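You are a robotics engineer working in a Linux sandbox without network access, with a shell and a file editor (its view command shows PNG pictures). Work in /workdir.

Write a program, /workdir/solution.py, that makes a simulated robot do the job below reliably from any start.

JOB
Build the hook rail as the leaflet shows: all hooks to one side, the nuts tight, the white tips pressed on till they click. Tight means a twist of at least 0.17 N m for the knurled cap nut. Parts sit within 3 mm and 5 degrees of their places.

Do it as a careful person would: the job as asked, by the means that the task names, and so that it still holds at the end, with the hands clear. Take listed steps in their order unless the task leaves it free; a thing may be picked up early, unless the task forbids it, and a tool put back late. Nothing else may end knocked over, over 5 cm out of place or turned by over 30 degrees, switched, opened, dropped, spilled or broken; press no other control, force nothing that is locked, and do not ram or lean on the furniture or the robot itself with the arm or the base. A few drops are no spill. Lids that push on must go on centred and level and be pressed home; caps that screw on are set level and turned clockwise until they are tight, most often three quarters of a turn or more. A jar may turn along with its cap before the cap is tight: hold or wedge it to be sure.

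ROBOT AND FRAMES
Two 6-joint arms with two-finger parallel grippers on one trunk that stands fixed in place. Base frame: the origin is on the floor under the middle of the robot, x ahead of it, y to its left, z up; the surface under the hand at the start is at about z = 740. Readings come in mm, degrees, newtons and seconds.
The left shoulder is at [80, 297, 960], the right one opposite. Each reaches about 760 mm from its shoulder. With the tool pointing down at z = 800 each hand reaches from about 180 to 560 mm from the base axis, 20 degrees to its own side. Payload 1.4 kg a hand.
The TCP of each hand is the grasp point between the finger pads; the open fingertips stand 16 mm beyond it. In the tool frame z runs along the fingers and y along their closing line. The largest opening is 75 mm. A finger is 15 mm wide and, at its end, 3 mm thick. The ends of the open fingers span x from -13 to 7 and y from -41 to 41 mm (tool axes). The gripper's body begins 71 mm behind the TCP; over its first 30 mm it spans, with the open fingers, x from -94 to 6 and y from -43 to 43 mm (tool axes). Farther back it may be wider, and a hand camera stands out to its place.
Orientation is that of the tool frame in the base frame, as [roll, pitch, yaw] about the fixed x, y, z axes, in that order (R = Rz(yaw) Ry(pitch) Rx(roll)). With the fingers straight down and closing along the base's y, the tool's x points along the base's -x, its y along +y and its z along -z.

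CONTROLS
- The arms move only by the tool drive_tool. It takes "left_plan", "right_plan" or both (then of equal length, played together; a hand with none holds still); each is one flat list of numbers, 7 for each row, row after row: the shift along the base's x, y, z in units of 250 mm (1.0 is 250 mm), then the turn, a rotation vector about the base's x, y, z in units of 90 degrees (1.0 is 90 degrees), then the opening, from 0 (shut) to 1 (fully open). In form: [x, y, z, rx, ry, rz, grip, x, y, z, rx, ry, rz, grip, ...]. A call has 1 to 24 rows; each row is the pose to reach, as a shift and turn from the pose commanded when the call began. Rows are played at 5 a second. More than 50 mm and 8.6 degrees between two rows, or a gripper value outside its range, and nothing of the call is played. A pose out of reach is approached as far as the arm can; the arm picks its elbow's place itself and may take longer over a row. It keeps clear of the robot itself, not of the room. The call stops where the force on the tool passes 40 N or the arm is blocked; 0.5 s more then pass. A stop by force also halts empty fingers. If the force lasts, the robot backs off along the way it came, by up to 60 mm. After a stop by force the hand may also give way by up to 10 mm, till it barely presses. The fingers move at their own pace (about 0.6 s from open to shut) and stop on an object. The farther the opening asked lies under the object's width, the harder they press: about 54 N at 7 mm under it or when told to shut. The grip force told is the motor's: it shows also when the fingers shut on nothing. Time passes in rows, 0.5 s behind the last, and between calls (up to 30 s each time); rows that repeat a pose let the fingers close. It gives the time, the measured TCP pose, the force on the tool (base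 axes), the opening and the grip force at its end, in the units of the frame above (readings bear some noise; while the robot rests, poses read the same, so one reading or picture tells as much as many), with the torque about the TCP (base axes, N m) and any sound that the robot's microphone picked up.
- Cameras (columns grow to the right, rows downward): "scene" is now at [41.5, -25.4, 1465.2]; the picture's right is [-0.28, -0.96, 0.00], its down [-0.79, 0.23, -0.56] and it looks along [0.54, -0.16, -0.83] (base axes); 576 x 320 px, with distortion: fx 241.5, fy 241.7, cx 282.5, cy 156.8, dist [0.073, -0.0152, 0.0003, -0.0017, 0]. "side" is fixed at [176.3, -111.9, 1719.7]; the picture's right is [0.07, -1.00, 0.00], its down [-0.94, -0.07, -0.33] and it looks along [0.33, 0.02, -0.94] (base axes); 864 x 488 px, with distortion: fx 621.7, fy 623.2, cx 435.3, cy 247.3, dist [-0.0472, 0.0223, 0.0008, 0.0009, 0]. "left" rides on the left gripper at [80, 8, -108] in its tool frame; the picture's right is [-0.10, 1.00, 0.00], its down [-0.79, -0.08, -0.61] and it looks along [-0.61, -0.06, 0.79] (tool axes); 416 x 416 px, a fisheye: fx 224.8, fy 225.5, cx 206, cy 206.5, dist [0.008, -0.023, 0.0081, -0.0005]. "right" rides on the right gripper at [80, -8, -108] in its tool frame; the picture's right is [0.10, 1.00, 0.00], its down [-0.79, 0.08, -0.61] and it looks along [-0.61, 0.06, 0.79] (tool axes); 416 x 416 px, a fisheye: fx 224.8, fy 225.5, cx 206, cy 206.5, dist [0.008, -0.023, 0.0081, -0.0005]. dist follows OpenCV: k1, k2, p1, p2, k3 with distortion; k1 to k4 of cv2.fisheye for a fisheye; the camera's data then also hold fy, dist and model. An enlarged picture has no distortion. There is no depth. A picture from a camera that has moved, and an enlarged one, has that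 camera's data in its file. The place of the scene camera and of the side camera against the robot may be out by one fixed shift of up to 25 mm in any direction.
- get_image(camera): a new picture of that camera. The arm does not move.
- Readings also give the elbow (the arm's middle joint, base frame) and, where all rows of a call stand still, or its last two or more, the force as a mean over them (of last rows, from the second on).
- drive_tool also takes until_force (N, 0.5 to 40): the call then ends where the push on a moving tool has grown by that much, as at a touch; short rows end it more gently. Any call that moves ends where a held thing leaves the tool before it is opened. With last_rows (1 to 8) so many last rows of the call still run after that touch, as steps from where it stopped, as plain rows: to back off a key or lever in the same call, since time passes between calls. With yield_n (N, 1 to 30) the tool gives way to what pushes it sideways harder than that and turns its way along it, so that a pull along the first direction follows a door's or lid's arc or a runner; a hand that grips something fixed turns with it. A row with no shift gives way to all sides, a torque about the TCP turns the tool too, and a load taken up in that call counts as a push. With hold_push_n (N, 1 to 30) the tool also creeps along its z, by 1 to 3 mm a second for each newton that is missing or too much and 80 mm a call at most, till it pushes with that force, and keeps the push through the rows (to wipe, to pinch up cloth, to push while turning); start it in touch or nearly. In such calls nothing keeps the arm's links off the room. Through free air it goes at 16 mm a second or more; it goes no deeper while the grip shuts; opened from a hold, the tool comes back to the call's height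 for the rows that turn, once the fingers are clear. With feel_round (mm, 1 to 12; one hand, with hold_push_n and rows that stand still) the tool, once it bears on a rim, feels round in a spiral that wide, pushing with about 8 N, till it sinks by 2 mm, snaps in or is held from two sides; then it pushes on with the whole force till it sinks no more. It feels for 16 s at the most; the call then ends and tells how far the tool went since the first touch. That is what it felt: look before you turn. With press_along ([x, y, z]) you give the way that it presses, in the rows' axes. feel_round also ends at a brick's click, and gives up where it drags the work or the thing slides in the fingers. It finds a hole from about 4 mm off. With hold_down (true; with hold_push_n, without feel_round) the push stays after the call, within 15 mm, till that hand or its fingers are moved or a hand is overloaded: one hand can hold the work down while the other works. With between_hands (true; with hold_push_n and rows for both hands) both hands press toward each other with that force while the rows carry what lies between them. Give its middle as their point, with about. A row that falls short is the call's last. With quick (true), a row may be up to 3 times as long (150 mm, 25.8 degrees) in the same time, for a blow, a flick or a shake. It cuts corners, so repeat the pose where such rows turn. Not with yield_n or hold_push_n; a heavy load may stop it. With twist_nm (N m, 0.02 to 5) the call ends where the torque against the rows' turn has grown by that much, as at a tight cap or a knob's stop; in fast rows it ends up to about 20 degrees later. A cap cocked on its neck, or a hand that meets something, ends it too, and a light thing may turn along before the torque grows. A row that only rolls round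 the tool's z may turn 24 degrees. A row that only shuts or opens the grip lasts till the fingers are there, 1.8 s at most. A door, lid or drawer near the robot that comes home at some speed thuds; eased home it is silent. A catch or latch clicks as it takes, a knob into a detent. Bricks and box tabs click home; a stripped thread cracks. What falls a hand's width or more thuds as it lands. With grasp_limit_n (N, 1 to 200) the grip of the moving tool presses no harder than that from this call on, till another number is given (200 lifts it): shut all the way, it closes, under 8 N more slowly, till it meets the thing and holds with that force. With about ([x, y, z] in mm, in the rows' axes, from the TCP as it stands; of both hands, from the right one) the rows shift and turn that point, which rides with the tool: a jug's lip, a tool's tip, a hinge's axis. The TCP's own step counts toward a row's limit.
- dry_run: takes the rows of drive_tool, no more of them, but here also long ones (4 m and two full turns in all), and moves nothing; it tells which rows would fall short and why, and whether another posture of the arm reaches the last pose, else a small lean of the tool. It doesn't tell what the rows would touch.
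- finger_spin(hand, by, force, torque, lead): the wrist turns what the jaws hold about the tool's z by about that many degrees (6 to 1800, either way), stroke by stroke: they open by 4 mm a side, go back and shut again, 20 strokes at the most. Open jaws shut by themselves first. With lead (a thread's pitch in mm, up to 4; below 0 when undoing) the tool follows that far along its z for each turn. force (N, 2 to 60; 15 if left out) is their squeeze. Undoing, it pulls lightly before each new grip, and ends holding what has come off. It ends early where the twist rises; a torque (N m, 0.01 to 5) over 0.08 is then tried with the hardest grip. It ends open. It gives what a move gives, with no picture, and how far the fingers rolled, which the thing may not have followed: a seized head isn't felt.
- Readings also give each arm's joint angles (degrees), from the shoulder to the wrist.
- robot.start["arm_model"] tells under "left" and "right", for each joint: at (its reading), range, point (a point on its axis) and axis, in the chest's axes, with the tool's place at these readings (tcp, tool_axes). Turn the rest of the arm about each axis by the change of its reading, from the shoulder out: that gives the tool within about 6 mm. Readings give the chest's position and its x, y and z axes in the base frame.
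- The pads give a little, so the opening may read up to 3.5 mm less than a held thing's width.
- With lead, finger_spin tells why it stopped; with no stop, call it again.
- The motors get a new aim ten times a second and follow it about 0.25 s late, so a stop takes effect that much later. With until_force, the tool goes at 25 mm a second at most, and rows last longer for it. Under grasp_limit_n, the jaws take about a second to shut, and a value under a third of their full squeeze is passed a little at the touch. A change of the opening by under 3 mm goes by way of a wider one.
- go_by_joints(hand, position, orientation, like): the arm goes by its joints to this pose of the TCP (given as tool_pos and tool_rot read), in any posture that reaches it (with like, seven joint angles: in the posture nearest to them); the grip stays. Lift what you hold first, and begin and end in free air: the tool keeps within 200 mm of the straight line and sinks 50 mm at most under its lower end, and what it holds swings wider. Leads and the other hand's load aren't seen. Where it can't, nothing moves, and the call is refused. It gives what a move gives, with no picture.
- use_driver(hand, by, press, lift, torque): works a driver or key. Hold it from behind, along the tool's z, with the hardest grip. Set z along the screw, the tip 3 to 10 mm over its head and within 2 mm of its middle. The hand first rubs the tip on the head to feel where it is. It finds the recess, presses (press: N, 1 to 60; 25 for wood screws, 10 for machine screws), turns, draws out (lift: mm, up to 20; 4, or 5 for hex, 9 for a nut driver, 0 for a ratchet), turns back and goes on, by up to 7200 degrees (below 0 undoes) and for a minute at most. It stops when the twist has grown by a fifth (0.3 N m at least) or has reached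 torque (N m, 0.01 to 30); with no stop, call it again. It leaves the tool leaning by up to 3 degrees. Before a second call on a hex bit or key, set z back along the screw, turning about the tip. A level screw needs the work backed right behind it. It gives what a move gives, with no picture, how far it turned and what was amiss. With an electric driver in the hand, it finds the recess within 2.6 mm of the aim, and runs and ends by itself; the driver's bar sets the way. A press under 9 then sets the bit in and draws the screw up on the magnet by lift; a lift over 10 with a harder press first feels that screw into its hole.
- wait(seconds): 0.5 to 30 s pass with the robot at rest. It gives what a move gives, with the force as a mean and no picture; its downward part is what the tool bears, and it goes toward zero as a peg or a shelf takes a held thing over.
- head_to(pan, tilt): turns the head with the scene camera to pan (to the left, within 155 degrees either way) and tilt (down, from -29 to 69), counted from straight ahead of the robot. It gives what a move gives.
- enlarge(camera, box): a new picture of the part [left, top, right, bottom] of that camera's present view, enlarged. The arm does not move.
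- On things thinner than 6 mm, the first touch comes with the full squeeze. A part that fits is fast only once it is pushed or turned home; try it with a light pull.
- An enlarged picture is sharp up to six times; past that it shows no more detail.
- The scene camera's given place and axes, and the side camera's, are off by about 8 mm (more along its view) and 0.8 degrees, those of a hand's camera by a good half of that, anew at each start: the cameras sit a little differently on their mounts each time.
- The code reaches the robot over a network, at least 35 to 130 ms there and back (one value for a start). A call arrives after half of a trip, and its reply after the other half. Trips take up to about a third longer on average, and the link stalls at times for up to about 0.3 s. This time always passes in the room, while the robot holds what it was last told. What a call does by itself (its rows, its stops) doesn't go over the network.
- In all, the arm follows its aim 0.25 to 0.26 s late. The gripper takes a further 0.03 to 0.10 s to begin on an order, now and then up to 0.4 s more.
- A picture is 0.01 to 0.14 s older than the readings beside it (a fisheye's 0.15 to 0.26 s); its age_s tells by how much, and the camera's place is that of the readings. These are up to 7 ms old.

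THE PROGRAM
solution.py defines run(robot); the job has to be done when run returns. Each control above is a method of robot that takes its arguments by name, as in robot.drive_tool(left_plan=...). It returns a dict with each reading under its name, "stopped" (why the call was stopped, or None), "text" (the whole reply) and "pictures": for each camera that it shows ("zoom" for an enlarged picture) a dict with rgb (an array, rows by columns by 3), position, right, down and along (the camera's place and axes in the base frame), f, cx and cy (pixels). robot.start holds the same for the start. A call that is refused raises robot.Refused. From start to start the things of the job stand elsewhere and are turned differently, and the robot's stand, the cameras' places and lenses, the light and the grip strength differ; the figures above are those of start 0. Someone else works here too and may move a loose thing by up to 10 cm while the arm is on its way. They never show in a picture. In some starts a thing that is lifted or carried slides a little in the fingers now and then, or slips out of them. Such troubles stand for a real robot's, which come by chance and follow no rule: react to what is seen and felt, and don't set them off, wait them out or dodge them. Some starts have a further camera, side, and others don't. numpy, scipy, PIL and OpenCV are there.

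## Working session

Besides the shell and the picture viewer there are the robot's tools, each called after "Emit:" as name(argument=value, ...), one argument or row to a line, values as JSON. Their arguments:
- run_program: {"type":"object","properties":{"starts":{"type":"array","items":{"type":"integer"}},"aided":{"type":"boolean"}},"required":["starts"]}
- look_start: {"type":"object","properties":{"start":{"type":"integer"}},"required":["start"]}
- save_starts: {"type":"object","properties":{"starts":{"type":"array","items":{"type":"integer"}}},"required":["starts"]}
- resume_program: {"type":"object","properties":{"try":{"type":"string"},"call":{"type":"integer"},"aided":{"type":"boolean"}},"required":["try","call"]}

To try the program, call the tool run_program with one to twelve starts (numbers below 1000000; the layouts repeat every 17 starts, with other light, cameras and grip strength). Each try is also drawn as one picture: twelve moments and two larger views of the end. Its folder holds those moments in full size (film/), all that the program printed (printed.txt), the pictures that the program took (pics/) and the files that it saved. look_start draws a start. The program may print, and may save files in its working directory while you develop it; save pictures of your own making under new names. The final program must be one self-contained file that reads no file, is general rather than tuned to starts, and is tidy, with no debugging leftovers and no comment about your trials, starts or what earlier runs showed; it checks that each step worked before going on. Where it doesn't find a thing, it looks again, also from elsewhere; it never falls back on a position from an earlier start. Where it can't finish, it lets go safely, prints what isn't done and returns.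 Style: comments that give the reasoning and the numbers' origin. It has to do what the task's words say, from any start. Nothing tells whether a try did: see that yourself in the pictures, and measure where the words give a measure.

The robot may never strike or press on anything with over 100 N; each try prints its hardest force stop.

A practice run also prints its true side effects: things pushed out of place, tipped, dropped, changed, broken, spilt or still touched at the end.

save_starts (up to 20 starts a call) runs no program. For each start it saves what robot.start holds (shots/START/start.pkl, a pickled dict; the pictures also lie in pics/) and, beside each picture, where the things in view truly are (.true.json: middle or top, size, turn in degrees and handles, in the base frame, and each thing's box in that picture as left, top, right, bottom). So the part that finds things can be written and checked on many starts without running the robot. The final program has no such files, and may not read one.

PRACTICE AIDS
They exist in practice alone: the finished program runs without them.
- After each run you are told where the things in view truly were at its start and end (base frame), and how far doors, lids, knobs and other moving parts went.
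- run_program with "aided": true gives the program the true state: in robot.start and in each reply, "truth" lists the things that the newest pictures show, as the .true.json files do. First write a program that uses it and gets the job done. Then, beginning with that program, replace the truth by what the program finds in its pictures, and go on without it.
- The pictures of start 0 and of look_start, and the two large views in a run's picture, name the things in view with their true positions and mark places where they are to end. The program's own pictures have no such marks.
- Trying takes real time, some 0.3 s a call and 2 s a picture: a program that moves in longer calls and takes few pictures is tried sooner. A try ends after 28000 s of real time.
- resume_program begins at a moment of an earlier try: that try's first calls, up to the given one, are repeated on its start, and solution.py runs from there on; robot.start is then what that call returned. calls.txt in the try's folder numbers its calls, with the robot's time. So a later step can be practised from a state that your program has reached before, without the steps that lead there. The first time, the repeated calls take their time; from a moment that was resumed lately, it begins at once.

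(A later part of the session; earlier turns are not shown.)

```bash
cd /workdir && cat src/30_survey.py && cat src/50_plan.py
```

```text
# ---------------------------------------------------------------- the survey

# The stretch of table that either arm can reach, in tiles that the head camera enlarges.
TILE_XS = ((120, 360), (340, 580), (560, 820))
TILE_YS = ((-700, -310), (-340, 50), (20, 410))
MAP_GRAIN = 0.7          # mm to a pixel of the map, about what the tiles resolve
BAR_LIES = TABLE + 14    # on its two blocks


def warmth(rgb):
    """Red over blue: 0.5 to 0.8 on the table's wood in any light, near 0 on the parts."""
    return np.log((rgb[..., 0] + 8.0) / (rgb[..., 2] + 8.0))


def patches(mask, least):
    """The mask's connected patches of at least that many square mm, as pixel lists."""
    _, labels, stats, _ = cv2.connectedComponentsWithStats(mask.astype(np.uint8))
    return [np.argwhere(labels[y:y + h, x:x + w] == i)[:, ::-1] + (x, y)
            for i, (x, y, w, h, area) in enumerate(stats) if i and area * MAP_GRAIN ** 2 >= least]


def extent(patch):
    """Its length and breadth in mm."""
    return 4 * MAP_GRAIN * np.linalg.svd(patch - patch.mean(0), compute_uv=False) / np.sqrt(len(patch))


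def morph(mask, operation, size):
    disc = cv2.getStructuringElement(cv2.MORPH_ELLIPSE, (int(size / MAP_GRAIN) | 1,) * 2)
    return cv2.morphologyEx(mask.astype(np.uint8), operation, disc) > 0


class Survey:
    """Pictures taken from one place, joined into a map that looks straight down
    on the table between two corners."""

    def __init__(self, tiles, low=(TILE_XS[0][0], TILE_YS[0][0]), high=(TILE_XS[-1][1], TILE_YS[-1][1])):
        eye = tiles[0].pos
        x, y = np.meshgrid(np.arange(high[0], low[0], -MAP_GRAIN), np.arange(high[1], low[1], -MAP_GRAIN), indexing="ij")
        ground = np.stack([x, y, np.full(x.shape, TABLE)], -1)
        rgb, best = np.zeros(ground.shape, np.float32), np.zeros(x.shape)
        for tile in tiles:
            px = tile.pixels(ground).astype(np.float32)
            inside = np.minimum(px, tile.size - 1 - px).min(-1) * tile.shows(px)
            # Each picture has an exposure of its own; its wood is brought to one level.
            wood = tile.rgb[warmth(tile.rgb) > 0.35]
            gain = 130 / np.median(wood[:, 1]) if len(wood) > 2000 else 1.0
            rgb[inside > best] = gain * cv2.remap(tile.rgb, px, None, cv2.INTER_LINEAR)[inside > best]
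            best = np.maximum(best, inside)
        self.view = View(dict(rgb=rgb, position=eye, right=[0, -1, 0], down=[-1, 0, 0], along=[0, 0, -1],
                              f=(eye[2] - TABLE) / MAP_GRAIN, cx=(high[1] - eye[1]) / MAP_GRAIN,
                              cy=(high[0] - eye[0]) / MAP_GRAIN))
        soft = cv2.GaussianBlur(rgb, (0, 0), 1.0)
        warm = warmth(soft)
        self.grey = warm < 0.6 * np.median(warm[warm > 0.35])
        # Brightness as a share of the wood's nearby, which evens out the shadows.
        around = lambda a: cv2.blur((a * ~self.grey).astype(np.float32), (120, 120)) + 1e-3 * a.mean()
        self.light = soft[..., 1] / (around(soft[..., 1]) / around(np.ones(x.shape)))

    def ground(self, px, height):
        """The points at this height that these pixels show."""
        offset = (np.asarray(px, float) - self.view.centre) / self.view.focal * (self.view.pos[2] - height)
        return np.concatenate([self.view.pos[:2] - offset[..., ::-1], 0 * offset[..., :1] + height], -1)

    def strip(self, kind, width, height):
        """The plate or the bar: a black strip, 340 mm long and about this wide."""
        for patch in patches(morph(self.grey & (self.light < 0.95), cv2.MORPH_OPEN, 7), 0.6 * 340 * width):
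            points = self.ground(patch, height + 4)
            _, _, (along, across, _) = np.linalg.svd(points - points.mean(0), full_matrices=False)
            sizes = np.sqrt(12) * (points @ np.c_[along, across]).std(0)
            if abs(sizes[0] - 340) < 30 and abs(sizes[1] - width) < 12:
                guess = Thing(kind, points.mean(0) - 4 * UP, turn(2, wrap(heading(across), 180)))
                view = self.view.crop(guess.world(STUD_PLACES), 100)
                # Its length tells how far away it is: the camera's height may be 30 mm off.
                px = self.view.pixels(guess.pos)
                trials = [search(view, guess.at(self.ground(px, height + rise)), 5, step=3)
                          for rise in range(-36, 37, 6)]
                return refine([view], max(trials, key=lambda trial: trial.match), [3, 3, 6, 0, 0, 1], step=2)
        return None

    def fallen_bar(self, near, things):
        """The bar within 170 mm of that place, leaning on these things in whatever way, or None."""
        view, fits = self.view.crop(near.skin, 260), []
        for roll in range(-45, 135, 15):
            guess = Thing("fallen bar", near.pos * [1, 1, 0] + (TABLE + 10) * UP, near.axes @ turn(1, roll))
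            fits += [refine([view], search(view, rough, 3, (-0.5, 0, 0.5), step=2), [3, 3, 5, 2, 8, 1], step=1.5)
                     for rough in candidates(view, guess, 170, range(-24, 25), 1.4, 4.0)]
        # The plate's edges alone match up to 0.7. The bar lies as low along the line of sight
        # as it can, and a roll that would leave it high in the air is the less likely.
        best, best_score = None, 0.7
        for fit in sorted(fits, key=lambda fit: -fit.match):
            for height in np.arange(TABLE - 3, TABLE + 60, 0.5):
                bar = fit.at(self.ground(self.view.pixels(fit.pos), height))
                rise = bar.skin[:, 2].min() - TABLE
                if fit.match - 0.005 * max(rise, 0) <= best_score:
                    break
                if rise > -0.3 and all(min(bar.gap(thing.skin).min(), thing.gap(bar.skin).min()) > -1.5 for thing in things):
                    best, best_score = bar, fit.match - 0.005 * max(rise, 0)
        log("fallen bar", best and best.pos, best and Rotation.from_matrix(best.axes).as_euler("ZXY", degrees=True), best_score)
        show(view, [best] if best else [], "fallen")
        return best

    def leaflet(self):
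        """The leaflet on its stand, from the straight foot of the large white patch."""
        for patch in patches(morph(self.grey & (self.light > 1.05), cv2.MORPH_OPEN, 10), 8000):
            lowest = np.zeros(self.view.size[0])
            np.maximum.at(lowest, patch[:, 0], patch[:, 1])
            foot = self.ground(np.c_[np.arange(len(lowest)), lowest][lowest > 20], TABLE)
            lines = [(angle, foot @ flat(angle)) for angle in np.arange(-25.0, 25.0, 0.5)]
            angle, ahead = max(lines, key=lambda line: (line[1] < line[1].min() + 5).sum())
            ends = (foot @ flat(angle + 90))[ahead < ahead.min() + 5]
            if np.ptp(ends) > 250 and ahead.min() > 400:
                # It is 425 mm wide and 270 mm high, and its top leans back by 150 mm.
                wedge = Hull([(x, y, z) for x, z in ((0, 0), (145, 270), (170, 270), (170, 0))
                              for y in (ends.min() - 3, ends.max() + 3)])
                return Thing("leaflet", flat(angle) * ahead.min() + UP * TABLE, turn(2, angle), [wedge])
        return None

    def specks(self):
        """What is neither wood nor wide. The parts are under 26 mm wide; the room's things are wider."""
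        wide = morph(morph(morph(self.grey, cv2.MORPH_CLOSE, 2), cv2.MORPH_OPEN, 27), cv2.MORPH_DILATE, 3)
        return self.grey & ~wide

    def overlay(self, mask, thing, reach, turns=(0,)):
        """The thing, shifted and turned so that it covers the most of this mask.
        Its `match` is the share of it that lies on the mask."""
        view = self.view.crop(thing.pos, int((reach + 70) / MAP_GRAIN))
        left, top = np.round(self.view.centre - view.centre).astype(int)
        half = int(reach / MAP_GRAIN)
        mask = np.pad(mask[top:top + view.size[1], left:left + view.size[0]], half).astype(np.float32)
        best = None
        for angle in turns:
            trial = thing.at(thing.pos, turn(2, angle) @ thing.axes)
            shape = silhouette(view, [trial]).astype(np.float32)
            # Blurred, it settles in the middle of a patch that is smaller than itself.
            shares = cv2.matchTemplate(mask, cv2.GaussianBlur(shape, (0, 0), 2), cv2.TM_CCORR) / max(shape.sum(), 1)
            _, share, _, where = cv2.minMaxLoc(shares)
            if best is None or share * shape.sum() > best[0]:
                best = share * shape.sum(), share, trial, np.array(where) - half
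        _, share, trial, shift = best
        found = trial.at(self.ground(self.view.pixels(trial.pos) + shift, trial.pos[2]))
        found.match = share
        return found

    def blobs(self, known):
        """The patches that may be parts, leaving out what these known things show."""
        left = morph(self.specks & ~silhouette(self.view, known, int(3 / MAP_GRAIN)), cv2.MORPH_OPEN, 2.5)
        return [patch for patch in patches(morph(left, cv2.MORPH_CLOSE, 4), 100)
                if extent(patch)[0] < 120 and extent(patch)[1] > 8]

    def part(self, patch):
        """The upright part that this patch is likeliest to be."""
        # What stands out from the wood is a part's top: black on a spacer, about as
        # bright as the wood on a chrome nut, and half as bright again on a tip.
        light = np.percentile(self.light[patch[:, 1], patch[:, 0]], 75)
        hook = extent(patch)[0] > 42 and len(patch) * MAP_GRAIN ** 2 > 500
        kinds = (["hook"] if hook else ["spacer"] if light < 0.55 else ["tip"] if light > 1.45
                 else ["nut"] if light < 1.1 else ["nut", "tip"])
        pos = self.ground(patch.mean(0), TABLE + 12) - 12 * UP
        view = self.view.crop(pos, 130 if hook else 60)
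        fits = [refine([view], search(view, Thing(kind, pos), 22 if hook else 8, range(0, 360, 5) if hook else (0,)),
                       [2, 2, 0, 0, 0, 4 * hook]) for kind in kinds]
        return max(fits, key=lambda fit: fit.match + (light - 1.3) * (fit.kind == "tip"))

    def recognise(self, patch, views, covers):
        """The part, in whatever rest, that this patch is, or None. The map is made from
        the first of these close pictures; `covers` lists what hides things in each."""
        mask = np.zeros(self.grey.shape, bool)
        mask[patch[:, 1], patch[:, 0]] = True
        best, best_score = None, 0
        # A lying part looks much alike from both ends, so each half of a turn gets a trial of its own.
        for kind, yaw in [(kind, yaw) for kind in PART_KINDS for yaw in (0, 180)[:1 if kind in ROUND else 2]]:
            guess = Thing(kind, self.ground(patch.mean(0), TABLE + 12) - 12 * UP, turn(2, yaw))
            if guess.sort == "hook":
                guess, reach, turns = self.overlay(mask, guess, 35, range(0, 180, 6)), 4, range(-6, 7, 2)
            else:
                reach, turns = max(extent(patch)[0] / 2 - 5, 9), (0,) if kind in ROUND else range(0, 180, 6)
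            spread = np.array([2, 2, 1.5, 0, 0, 4 * (kind not in ROUND)])
            fits = [best_fit(views[0], guess, reach, spread, turns, covers[0])]
            if fits[0].match < 0.15:
                continue
            fits.append(best_fit(views[1], fits[0], 3, spread / 2, cover=covers[1]))
            match = (fits[0].match + fits[1].match) / 2
            # Chrome is full of edges, on which a small outline matches by chance up to 0.65.
            # Below that it also has to account for the whole patch.
            explained = 1 if match > 0.68 else silhouette(self.view, fits[:1], 2)[mask].mean()
            # As a share of the wood's brightness, black reads about 0.3, chrome 0.8 and white 1.4.
            # Gloss and shade shift these, so a wrong brightness only counts against a kind.
            light = np.median(self.light[silhouette(self.view, fits[:1])])
            darkest, brightest = dict(spacer=(0, 0.45), tip=(1.1, 9)).get(guess.sort, (0.55, 1.15))
            score = match * explained * max(1 - max(darkest - light, light - brightest, 0), 0.3)
            score *= 0.8 if kind in ("upturned nut", "upturned tip") else 1
            log("    ", kind, match, explained, light)
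            if score > max(best_score, 0.23 if guess.sort == "hook" else 0.33):
                best, best_score = crossing(fits, TABLE), score
        return best

    def room(self):
        wood = ~morph(self.grey, cv2.MORPH_OPEN, 27) & self.view.rgb.any(-1)
        return cv2.distanceTransform(np.pad(wood, 1).astype(np.uint8), cv2.DIST_L2, 3)[1:-1, 1:-1] * MAP_GRAIN

    def bare(self, points):
        """For each point on the table, how many mm of bare wood lie all round it."""
        px = np.clip(np.round(self.view.pixels(points)).astype(int), 0, self.view.size - 1)
        return self.room[px[..., 1], px[..., 0]]

    def follow(self, plate, cover):
        """The plate, with these parts on it, near where it was."""
        view = self.view.crop(plate.skin, 220)
        guess = plate.at(plate.pos * [1, 1, 0] + TABLE * UP)
        fits = [refine([view], rough, [3, 3, 0, 0, 0, 1], 2, cover)
                for rough in [guess] + candidates(view, guess, 110, range(-12, 13, 2), 2.0, 4.0, cover)]
        return max(fits, key=lambda fit: fit.match)


# ---------------------------------------------------------------- choosing a grip

# Where a part is held: its width between the pads, and how far over its foot the
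# fingertips end (on a hook's hub clear of the saddle, on the bar a little under it).
HOLDS = {"spacer": (20, 3), "nut": (22, 5), "tip": (15, 3), "hook": (20, 10), "prong": (7, 27), "bar": (30, -3),
         "lying spacer": (20, 2.5), "lying nut": (22, 3), "lying tip": (15, 2.5),
         "spacer ends": (16, 2.5), "nut ends": (22, 3), "tip ends": (16, 2.5),
         "left-lying hook": (38, 15.5), "right-lying hook": (38, 15.5),
         "upturned nut": (22, 8), "upturned tip": (15, 4), "upturned hook": (21.5, 6),
         "flat bar": (30, 2.5), "bar on edge": (6, 14)}
SIDE_ROOM = 7.0                      # between an open finger and the part
TILTS = (0, 5, 10, -10, 15, 20, -20, 25, 30, -30, 35, 40, -40, -42, 44, 48, 52, 56, 60)
HOVER = 45.0                         # how far a hand draws back from its work
MARGINS = (2.5, 1.3, 0.3)            # between the hand and other things: as a rule, and at a pinch
ROOMY = 9.0                          # a gap that covers all doubt about their places


class Grip:
    """The tool's pose in a part's frame. Tilting the hand about its closing line adds up
    to 200 mm of reach and leaves the pads flat on the part's upright sides."""

    def __init__(self, hold, tilt, turned=0.0, roll=0.0, along=0.0):
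        self.hold, self.tilt, self.turned = hold, tilt, turned
        self.width, low = HOLDS[hold]
        self.opening = self.width + 2 * SIDE_ROOM
        self.axes = attitude(turned, tilt, roll)
        self.askew = abs(wrap(turned, 180)) * (hold == "hook")
        if hold == "hook":       # a tilted pad's corner fits into the saddle's notch, unless it is askew
< truncated lines 247-273 >
... level
        found = [Grip(kind, tilt, turned, roll) for tilt in range(-30, 21, 5) for turned in (-90, 90)
                 for roll in (0, -4, 4, -8, 8, -12, 12, -16, 16)]
    elif kind == "fallen bar":       # near enough to its middle that the pads keep it from swinging down
        found = [Grip(hold, tilt, turned, roll, along) for hold, most in (("bar", 15), ("flat bar", 25), ("bar on edge", 30))
                 for tilt in (-20, -10, 0, 10, 20) for turned in (-90, 90)
                 for roll in range(-most, most + 1, 5) for along in range(-60, 61, 20)]
    else:
        found = [Grip(kind, tilt, turned) for tilt in tilts for turned in (0, 180)]
    if kind == "hook":       # the fingers have to pass either side of its arm
        found += [Grip(kind, tilt, side + askew) for tilt in tilts if abs(tilt) <= min(most - 10, 30)
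                  for side in (0, 180) for askew in (-15, 15, -30, 30)]
        found += [Grip("prong", tilt, turned) for tilt in tilts for turned in range(0, 360, 15) if any_way]
    if kind.startswith("lying") and any_way:
        found += [Grip(kind.split()[-1] + " ends", tilt, turned) for tilt in tilts for turned in (-90, 90)]
    return sorted(found, key=lambda grip: grip.cost)


def turning_over(kind):
    """How far to turn a fallen part about its closing line, and the grips that allow it. The table
    leaves the hand 52 degrees one way and 44 the other. 75 bring a part well past its tipping point, 96 a hook off its back."""
    swing, tilts = (96, [52]) if kind == "upturned hook" else (75, [35, 40, 45])
    return turn(1, -swing), [Grip(kind, tilt, 180) for tilt in tilts]


def drawn_back(pose, distance):
    """Straight up, and a little back for a tilted hand, which has less reach higher up."""
    pos, axes = pose
    return pos + distance * (UP - 0.3 * axes[..., 2] * [1, 1, 0]), axes


class Workplace:
    """Where everything is, and how a hand gets about between it."""

    def __init__(self):
        self.plate = self.leaflet = self.map = None
        self.loose = []          # parts on the table, the bar among them
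        self.doubtful = []       # guesses at things on the table that need a close look
        self.fitted = []         # parts on the rail
        self.blocks = []
        self.margin = MARGINS[0]
        self.failures = []       # grips that have failed, each with where the part stood

    def on_plate(self, thing):
        return thing.carried_by(self.plate.pos, self.plate.axes)

    def move_plate(self, plate):
        own = [part.seen_from(self.plate.pos, self.plate.axes) for part in self.fitted]
        self.plate = plate
        self.fitted = [self.on_plate(part) for part in own]

    def wanted(self, kind):
        """How many parts of this kind the rail still lacks."""
        return (1 if kind == "bar" else len(STUD_PLACES)) - sum(part.kind == kind for part in self.fitted)

    def things(self, but=None):
        things = [self.plate, self.leaflet] + self.fitted + self.loose + self.doubtful + self.blocks
        return [thing for thing in things if thing is not None and thing is not but]

    def room_round(self, arm, grip, place, but):
        """How many mm the open hand has to spare round a part at that place, and on its way in.
        It has none if the fingers would shut on a neighbour as well."""
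        pose, things = grip.on(place), self.things(but)
        if arm.clearance([pose], grip.width, things) < self.margin:
            return 0
        if place.sort == "hook":             # the rest of it is in the way too; a fallen one's rod lies low
            rest = HOOK_BODY if grip.hold == "prong" else HOOK_ARM if grip.hold == "hook" else place.solids[:2]
            things.append(Thing("rest", place.pos, place.axes, rest))
        heights = [(pose[0] + solid.corners @ pose[1].T)[:, 2].min() - TABLE for solid in arm.shape(grip.opening)]
        if min(heights[:2]) < min(self.margin, 1.5) or min(heights[2:]) < 4:         # the first two solids are the fingers' ends
            return 0
        return arm.clearance([drawn_back(pose, mm) for mm in (0, 15, HOVER)], grip.opening, things)

    def best_place(self, arm, grip, places, but, limit=np.inf):
        """Of these (cost, place) pairs the cheapest that this grip can serve, with its cost.
        A round part that stands upright is given the yaw that suits the hand."""
        model = places[0][1]
        swings = turn(2, np.arange(-180, 180, 10) if model.kind in ROUND and model.axes[2, 2] > 0.9 else [0])
        extra = np.repeat([cost for cost, _ in places], len(swings))
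        pos = np.repeat([place.pos for _, place in places], len(swings), 0)
        axes = np.concatenate([swings @ place.axes for _, place in places])
        pose = pos + axes @ grip.pos, axes @ grip.axes
        slack = np.minimum(arm.slack(*pose), arm.slack(*drawn_back(pose, HOVER)))
        aslant = np.abs(wrap(heading(pose[1][..., 1]) - 90 - heading(pos - arm.base)))
        costs = extra + 0.1 * aslant + np.maximum(aslant - 75, 0) + 150 / np.maximum(slack, 1)
        best = limit, None
        for i in np.argsort(costs)[:400]:
            if slack[i] > 2 * self.margin and costs[i] < best[0]:
                place = model.at(pos[i], axes[i])
                room = self.room_round(arm, grip, place, but)
                cost = costs[i] + 3 * max(ROOMY - room, 0)
                if room > self.margin and cost < best[0]:
                    best = cost, place
        return best

    def transfer(self, arm, part, targets, choices):
        """The best of these grips with which the arm can move the part to one of the
        (cost, place) targets: the grip and the part's poses before and after, or None."""
        best_cost, best = np.inf, None
        for grip in choices:
            if grip.cost >= best_cost or not targets:
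                break
            # A grip that has failed here once is less welcome, one that has twice not at all.
            failed = sum(grip.like(other) and norm(part.pos - pos) < 12 for other, pos in self.failures)
            cost = grip.cost + 25 * failed if failed < 2 else np.inf
            taking, start = self.best_place(arm, grip, [(cost, part)], part, best_cost)
            if start:
                leaving, end = self.best_place(arm, grip, targets, part, best_cost - taking)
                if end:
                    best_cost, best = taking + leaving, (grip, start, end)
        return best

    def open_table(self, but=None):
        """Points all over the table, and how much room there is round each."""
        x, y = np.meshgrid(np.arange(260.0, 640, 20), np.arange(-660.0, 400, 20))
        points = np.c_[x.ravel(), y.ravel(), np.full(x.size, TABLE)]
        gaps = [thing.gap(points + 5 * UP) for thing in self.things(but)]
        return points, np.min([self.map.bare(points) + 10] + gaps, 0)

    def free_spots(self, part, arm, lean=None):
        """(cost, place) pairs on the table where the part lies well for this arm, or is
        to be left at that lean. The more room the better. A hook is wanted as it will sit,
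        and a fallen part where the hand can tip it up."""
        points, room = self.open_table(but=part)
        reach = norm((points - arm.base)[:, :2])
        costs = np.maximum(70 - room, 0) + 0.15 * np.maximum(np.abs(reach - 350) - 50, 0)
        costs += 0.03 * (norm(points - part.pos) + norm(points - self.plate.pos))
        costs += 50 * (norm(points - part.pos) < 40) * (lean is None)        # its present place has not served
        shape = part.at((0, 0, 0), np.eye(3) if lean is None else lean)
        shape = shape.at(-UP * shape.skin[:, 2].min() * (lean is not None))
        swings = np.arange(-180, 180, 20) if part.kind not in ROUND or lean is not None else np.zeros(1)
        yaws = turn(2, self.plate.yaw + 180 + swings)
        tipping = turning_over(part.kind)[1] if part.kind in RESTS and lean is None else []
        chosen, spots = [], []
        for i in np.argsort(costs):
            if room[i] > 32 and 200 < reach[i] < 500 and all(norm(points[i] - points[k]) > 35 for k in chosen):
                chosen.append(i)
                # How much room it has, whichever way it is turned; a hook that tips over needs its whole length.
                skins = points[i] + shape.skin[::4] @ yaws.transpose(0, 2, 1)
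                gaps = [thing.gap(skins).min(1) for thing in self.things(but=part) if thing.gap(points[i]) < 100]
                good = np.min(gaps + [self.map.bare(skins * [1, 1, 0] + TABLE * UP).min(1)], 0) > 12
                good &= lean is None or part.sort != "hook" or room[i] > 55
                if tipping:
                    slacks = np.array([arm.slack(points[i] + yaws @ grip.pos, yaws @ grip.axes) for grip in tipping])
                    good &= slacks.max(0) > 12
                    good[good] = [self.room_round(arm, tipping[k], shape.carried_by(points[i], axes), part) > self.margin
                                  for k, axes in zip(slacks.argmax(0)[good], yaws[good])]
                spots += [(costs[i] + abs(swing) * (part.kind == "hook"), shape.carried_by(points[i], axes))
                          for swing, axes in zip(swings[good], yaws[good])]
        return spots

    def rest_spots(self, bar):
        """(cost, place) pairs for a fallen bar on its rest: flat, or leaning so that it drops flat there."""
        spots = []
        for lean, along in itertools.product((0, -15, 15, 65, 115), (0, -30, 30)):
            leaning = bar.at((0, 0, 0), turn(1, lean))
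            edge = leaning.skin[leaning.skin[:, 2].argmin()]
            side = np.sign(edge[0] - leaning.world(3 * UP)[0])
            place = leaning.at([15 * side - edge[0], along, -edge[2]])
            spots.append((abs(lean) / 3 + abs(along) / 3, place.carried_by(self.blocks[0].pos, self.blocks[0].axes)))
        return spots

    def shoving(self, arm, part):
        """The hand's poses before and after it slides the part into the open with the back of its shut
        fingers, and the part's shift; None if there is no way. Leaning over it, they get under the board too."""
        def behind(shift, axes, height):
            """The fingers that high over the table, and 3 mm short of the part."""
            pos = (middle - axes @ [-2, 0, FINGERTIP]) * [1, 1, 0] + UP * (TABLE + height - (ends.skin @ axes[2]).min())
            return next(pos for pos in pos - np.outer(range(120), unit(shift)) if ends.at(pos, axes).gap(part.skin).min() > 3)

        middle, others = part.skin.mean(0), self.things(but=part)
        ends = Thing("fingers", (0, 0, 0), solids=fingers(0, 60))
        points, room = self.open_table(but=part)
        shifts = (points - middle) * [1, 1, 0]
        costs = np.where((room > 25) & (np.abs(norm(shifts) - 80) < 45), norm(shifts) - np.minimum(room, 60), np.inf)
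        for height, shift in itertools.product((5, 9), shifts[np.argsort(costs)[:np.isfinite(costs).sum()]]):
            trail = part.skin[::3] + np.linspace(0.15 * shift, shift, 12)[:, None] + UP
            if min(thing.gap(trail).min() for thing in others) < 0:
                continue
            for lean, tilt, side in itertools.product((0, 25, 40, 45, 50), (0, 25), (-1, 1)):
                # The hand rights itself on the way, which lifts the wrist over the rail.
                first, last = (attitude(heading(shift) + 90 * side, tilt, angle * side) for angle in (lean, lean / 2))
                start, end = (behind(shift, first, height), first), (behind(shift, last, 5) + shift, last)
                poses = [(start[0] - mm * first[:, 2], first) for mm in (60, 30, 0)] + between(start, end, 15, 7)
                if min(arm.slack(*pose) for pose in poses) > 5 and arm.clearance(poses, 0, others) > 0:
                    return start, end, shift
        return None

    def vantage(self, arm, point, height, aside, side=0):
        """Two poses, that far to either side, from which the open hand looks down on this point
        of the table from about that high, if it can `side` degrees round it; None if there are none."""
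        things, screens = self.things(), (BODY.at(arm.base - arm.told_base), self.leaflet)
        ways = itertools.product(TILTS, range(-90, 91, 30), (0, 40, 80))
        for tilt, swing, ahead in sorted(ways, key=lambda way: abs(way[0]) + abs(way[1] - side) / 2 + way[2] / 4):
            axes = attitude(heading(point - arm.base) + swing, tilt)
            pos = point - (height + FINGERTIP) * axes[:, 2] - ahead * axes[:, 0]
            poses = [(pos + mm * axes[:, 1], axes) for mm in (aside, -aside)]
            sight = np.linspace(point + 15 * UP, pos + axes @ arm.mount[0], 30)
            if (min(arm.slack(*pose) for pose in poses) > 4 and pos[2] > TABLE + 55
                    and arm.clearance(poses, FULL_OPENING, things) > 15
                    and all(thing.gap(sight).min() > 8 for thing in screens if thing)):
                return poses
        return None

    def route(self, arm, target):
        """Poses from the hand's aim to the target: up, clear of the board, across and down."""
        def in_the_open(pose, height, pull):
            pos, axes = drawn_back(pose, max(TABLE + height - pose[0][2], 0))
            inward = unit((arm.base - pos) * [1, 1, 0])
            above = next((pos + mm * inward for mm in range(0, 200, 10) if arm.slack(pos + mm * inward, axes) > 4), pos)
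            pos = above + inward * min(pull, max(norm((above - arm.base)[:2]) - 380, 0))
            if abs(pos[1]) < 520 and pos[2] < 1000:          # by the board
                pos[0] = max(pos[0], 300)
            pos = next((end for end in np.linspace(pos, above, 11) if arm.slack(end, axes) > 4), above)
            return (above, axes), (pos, axes)

        def safety(poses):
            slack = min(arm.slack(*pose) for pose in poses)
            return min(arm.clearance(poses, arm.opening, things, arm.load), 10 + 10 * slack)

        things, routes = self.things(), []
        detours = (70, 0), (115, 0), (115, 70), (170, 70), (170, 200), (280, 200)
        for (height, pull), across in itertools.product(detours, (arm.arc, arm.swing)):
            corners = [arm.goal, *in_the_open(arm.goal, height, pull), *in_the_open(target, height, pull)[::-1], target]
            poses = []
            for leg, (origin, end) in enumerate(zip(corners, corners[1:])):
                if leg == 2:
                    poses += across(origin, end)
                elif norm(end[0] - origin[0]) > 1:
                    poses += arm.line(*end, step=25.0, origin=origin)
            routes.append((safety(poses[:-1] or poses), poses))
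            if routes[-1][0] > 10:
                break
        best, poses = max(routes, key=lambda route: route[0])
        log("  route", len(routes), best)
        if best < 0 and best < safety([arm.goal]) - 2:       # from a tight spot, the hand has to get out
            raise Setback("the %s hand has no clear way" % arm.side)
        return poses
```

```bash
cd /workdir && cat th.py; cat dev/00_log.py dev/main.py; cat strip.py build.sh; cat lib.py
```

```text
from lib import *
import time
ims=[]
for p in sorted(glob.glob('runs/035_start140/v*_stud.pkl'))[33:50:2]:
    v,th,cov=load_view(p)
    t=th[0];res=[];t0=time.time()
    for kind in ('spacer','lying spacer'):
        for x in (-14,14):
            for y in (-28,0,28):
                g=Thing(kind,t.pos+[x,y,8])
                r=best_fit(v,g,20,[2,2,1,0,0,4*(kind!='spacer')],range(0,180,6) if kind!='spacer' else (0,),[t])
                r.n=len(outline(v,r,1,[t])[0])/len(r.edges(v.pos,1)[0])
                res.append(r)
    res.sort(key=lambda r:-r.match*r.n)
    print(p[-14:],round(time.time()-t0,1),[(r.kind[0],(r.pos-t.pos).round().tolist(),round(float(r.match),2),round(r.n,2)) for r in res[:4]])
    ims.append(draw(v,res[:1],[t],text=p[-14:]))
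sheet(ims[:9],3,scale=.8)


_log=[None,0,None]
def log(*a):
    if _log[0] is None: _log[0]=open('log.txt','w')
    f=lambda x: np.array2string(x,precision=1,suppress_small=True,max_line_width=300) if isinstance(x,np.ndarray) else '%.2f'%x if isinstance(x,float) else str(x)
    _log[0].write(' '.join(map(f,a))+'\n');_log[0].flush()
def log_stop(arm,stopped):
    if "asked" not in stopped: log("STOP", arm.side, stopped, arm.pose[0], arm.force)
def show(view,things,name,cover=()):
    import pickle
    im=(255*(np.clip(view.rgb,0,255)/255.)**.7).astype(np.uint8)
    for t in things:
        for x,y in outline(view,t,1.,cover)[1]: im[int(round(y)),int(round(x))]=(255,0,0)
    cv2.putText(im,'%d %s '%(_log[1],name)+' '.join('%.2f'%t.match for t in things),(3,14),0,.5,(0,255,255),1)
    cv2.imwrite('v%03d_%s.jpg'%(_log[1],name),im[...,::-1],[1,92])
    if name=='map': view=copy.copy(view);view.rgb=np.clip(view.rgb,0,255).astype(np.uint8)
    pickle.dump((dict(view.__dict__),[(t.kind,t.pos,t.axes) for t in things],[(t.kind,t.pos,t.axes,getattr(t,'opening',None)) for t in cover]),open('v%03d_%s.pkl'%(_log[1],name),'wb'))
    _log[1]+=1
def save_state(J,name):
    import pickle
    T=lambda t:(t.kind,t.pos,t.axes)
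    d=dict(plate=T(J.plate),loose=[T(t) for t in J.loose],doubtful=[T(t) for t in J.doubtful],fitted=[T(t) for t in J.fitted],head_error=J.head_error,start=J.robot.start,
        arms={a.side:dict(errors=a.errors,mount=a.mount,aim=a.aim,opening=a.opening,sightings=a.sightings,read=a.read,width=a.width,reply={k:v for k,v in a.reply.items() if k!='pictures'}) for a in (J.right,J.left)},
        blocks=[(b.pos,b.axes,[s.corners for s in b.solids]) for b in J.blocks],leaflet=J.leaflet and (J.leaflet.pos,J.leaflet.axes,J.leaflet.solids[0].corners),map=(J.map.grey,dict(J.map.view.__dict__,rgb=J.map.view.rgb.astype(np.uint8))))
    if hasattr(J,'last'):
        g=J.last[0];d['last']=((g.hold,g.tilt,g.turned,g.roll),T(J.last[1]),T(J.last[2]))
    pickle.dump(d,open(name+'.pkl','wb'));log('STATE',name,J.right.reply['time_s'],'call',J.robot.n,J.robot.T)
def load_state(robot,f):
    import pickle
    d=pickle.load(open(f,'rb'));robot=Timed(robot);robot.start=d['start'];J=Job(robot)
    J.plate=Thing(*d['plate']);J.loose=[Thing(*t) for t in d['loose']];J.fitted=[Thing(*t) for t in d['fitted']];J.head_error=d['head_error']
    for a in (J.right,J.left): a.__dict__.update(d['arms'][a.side]);a.errors=np.r_[a.errors,0,0,1.9][:18]
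    J.blocks=[Thing('rest',p,a,[Hull(c) for c in cs]) for p,a,cs in d.get('blocks',[])]
    J.leaflet=d['leaflet'] and Thing('leaflet',*d['leaflet'][:2],[Hull(d['leaflet'][2])])
    J.map=Survey.__new__(Survey);J.map.grey=d['map'][0];J.map.view=View.__new__(View);J.map.view.__dict__.update(d['map'][1])
    if 'last' in d: J.last=Grip(*d['last'][0]),Thing(*d['last'][1]),Thing(*d['last'][2])
    return J
class Timed:
    def __init__(s,r): s.__dict__.update(r=r,T={},n=0)
    def __setattr__(s,k,v): s.__dict__[k]=v
    def __getattr__(s,k):
        import time
        f=getattr(s.r,k)
        if k in ('start','Refused'): return f
        def g(**a):
            t=time.time();r=f(**a);e=s.T.setdefault(k,[0,0]);e[0]+=1;e[1]+=round(time.time()-t,1);s.n+=1;return r
        return g

_run=run
def run(robot):
    import builtins
    global print
    print=log
    try:
        _run(Timed(robot));log('END')
    except Exception:
        import traceback;log('FAILED',traceback.format_exc())
"""strip.py [out]: src/*.py without the logging -> tidy file, with a few lint checks."""
import ast, glob, sys, re, builtins
out = sys.argv[1] if len(sys.argv) > 1 else 'final.py'
text = ''.join(open(f).read() for f in sorted(glob.glob('src/*.py')))
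DEV = {'log', 'log_stop', 'show', 'save_state'}
def dev(n):
    if isinstance(n, ast.Expr) and isinstance(n.value, ast.Call) and getattr(n.value.func, 'id', None) in DEV: return True
    return isinstance(n, (ast.For, ast.If)) and not n.orelse and all(dev(b) for b in n.body)
drop = set()
for n in ast.walk(ast.parse(text)):
    if isinstance(n, ast.stmt) and dev(n): drop |= set(range(n.lineno, n.end_lineno + 1))
text = ''.join(l for i, l in enumerate(text.splitlines(True), 1) if i not in drop)
text = re.sub(r'\n{4,}', '\n\n\n', text)
text = re.sub(r'\n{2,3}(# -{20})', r'\n\n\n\1', text)
open(out, 'w').write(text)
tree = ast.parse(text)
loads = {n.id for n in ast.walk(tree) if isinstance(n, ast.Name) and isinstance(n.ctx, ast.Load)}
attrs = {n.attr for n in ast.walk(tree) if isinstance(n, ast.Attribute) and isinstance(n.ctx, ast.Load)}
stores = {n.id for n in ast.walk(tree) if isinstance(n, ast.Name) and isinstance(n.ctx, ast.Store)}
defs = {n.name for n in ast.walk(tree) if isinstance(n, (ast.FunctionDef, ast.ClassDef))}
args = {a.arg for n in ast.walk(tree) if isinstance(n, ast.arguments) for a in n.args + n.kwonlyargs + [x for x in (n.vararg, n.kwarg) if x]}
imports = {(a.asname or a.name) for n in ast.walk(tree) if isinstance(n, (ast.Import, ast.ImportFrom)) for a in n.names}
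exc = {n.name for n in ast.walk(tree) if isinstance(n, ast.ExceptHandler)}
print('undefined', loads - stores - defs - args - imports - exc - set(dir(builtins)))
print('unused defs', defs - loads - attrs - {'__init__', 'run'}, 'imports', imports - loads, 'names', stores - loads - attrs - {'_'})
print('unused attrs', {n.attr for n in ast.walk(tree) if isinstance(n, ast.Attribute) and isinstance(n.ctx, ast.Store)} - attrs)
for fn in ast.walk(tree):
    if isinstance(fn, ast.FunctionDef):
        l = {n.id for n in ast.walk(fn) if isinstance(n, ast.Name) and isinstance(n.ctx, ast.Load)}
        s = {n.id for n in ast.walk(fn) if isinstance(n, ast.Name) and isinstance(n.ctx, ast.Store)} | {a.arg for a in fn.args.args}
        if s - l - {'_', 'self'}: print('unused in', fn.name, s - l - {'_', 'self'})
lines = text.splitlines()
print(len(lines), 'lines; over 125:', [i for i, l in enumerate(lines, 1) if len(l) > 125], 'over 120:', sum(len(l) > 120 for l in lines))
#!/bin/bash
# build.sh [dev file]: src/*.py (+ dev main) -> solution.py
cd /workdir; cat src/*.py $@ > solution.py; python3 -m py_compile solution.py
import glob,pickle,json,sys
for f in sorted(glob.glob('/workdir/src/*.py')): exec(compile(open(f).read(),f,'exec'))
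from PIL import Image
class Fake:
    def __init__(s,start): s.start=start
def load_pic(png):
    d=json.load(open(png[:-4]+'.json'));d['rgb']=np.array(Image.open(png).convert('RGB'));return d
def sheet(ims,cols,out='/workdir/pics/m.png',scale=1):
    ims=[cv2.resize(np.ascontiguousarray(i),None,fx=scale,fy=scale,interpolation=cv2.INTER_AREA if scale<1 else cv2.INTER_CUBIC) for i in ims]
    h=max(i.shape[0] for i in ims);w=max(i.shape[1] for i in ims)
    W=np.zeros((h*((len(ims)+cols-1)//cols),w*min(cols,len(ims)),3),np.uint8)
    for k,i in enumerate(ims): W[h*(k//cols):h*(k//cols)+i.shape[0],w*(k%cols):w*(k%cols)+i.shape[1]]=i
    Image.fromarray(W).save(out)
def draw(view,things,cover=(),gamma=.7,text='',step=.8,up=1):
    im=(255*(view.rgb/255.)**gamma).astype(np.uint8)
    if up!=1: im=cv2.resize(im,None,fx=up,fy=up,interpolation=cv2.INTER_CUBIC)
    for t in things:
        for x,y in (outline(view,t,step,cover)[1]+.5)*up-.5:
            im[int(round(y)),int(round(x))]=(255,0,0)
    cv2.putText(im,text,(3,14),0,.45,(0,255,255),1)
    return im
np.set_printoptions(linewidth=200,suppress=True)
def tune(D,shape,p0,steps,rounds=3):
    """D: [views, thing, spread, cover]; joint Gauss-Newton by coordinate probing"""
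    p=np.array(p0,float);steps=np.array(steps,float)
    def ev(p,keep=False):
        S=shape(p);c=0
        for e in D:
            r=refine(e[0],Thing(e[1].kind,e[1].pos,e[1].axes,S),e[2],cover=e[3]);c+=getattr(r,'soft',0)
            if keep: e[1]=r
        return c/len(D)
    for k in range(rounds):
        ev(p,True);c0=ev(p)
        for i in range(len(p)):
            for sg in (1,-1):
                moved=False
                while True:
                    q=p.copy();q[i]+=sg*steps[i];c=ev(q)
                    if c<=c0: break
                    p,c0,moved=q,c,True
                if moved: break
        print(k,p.round(2),round(c0,4),flush=True);steps*=.55
    ev(p,True)
    return p
def log(*a): pass
def show(*a,**k): pass
def load_view(f):
    d,th,cov=pickle.load(open(f,'rb'));v=View.__new__(View);v.__dict__.update(d)
    return v,[Thing(*t) for t in th if t[0] in SHAPES],cov
```

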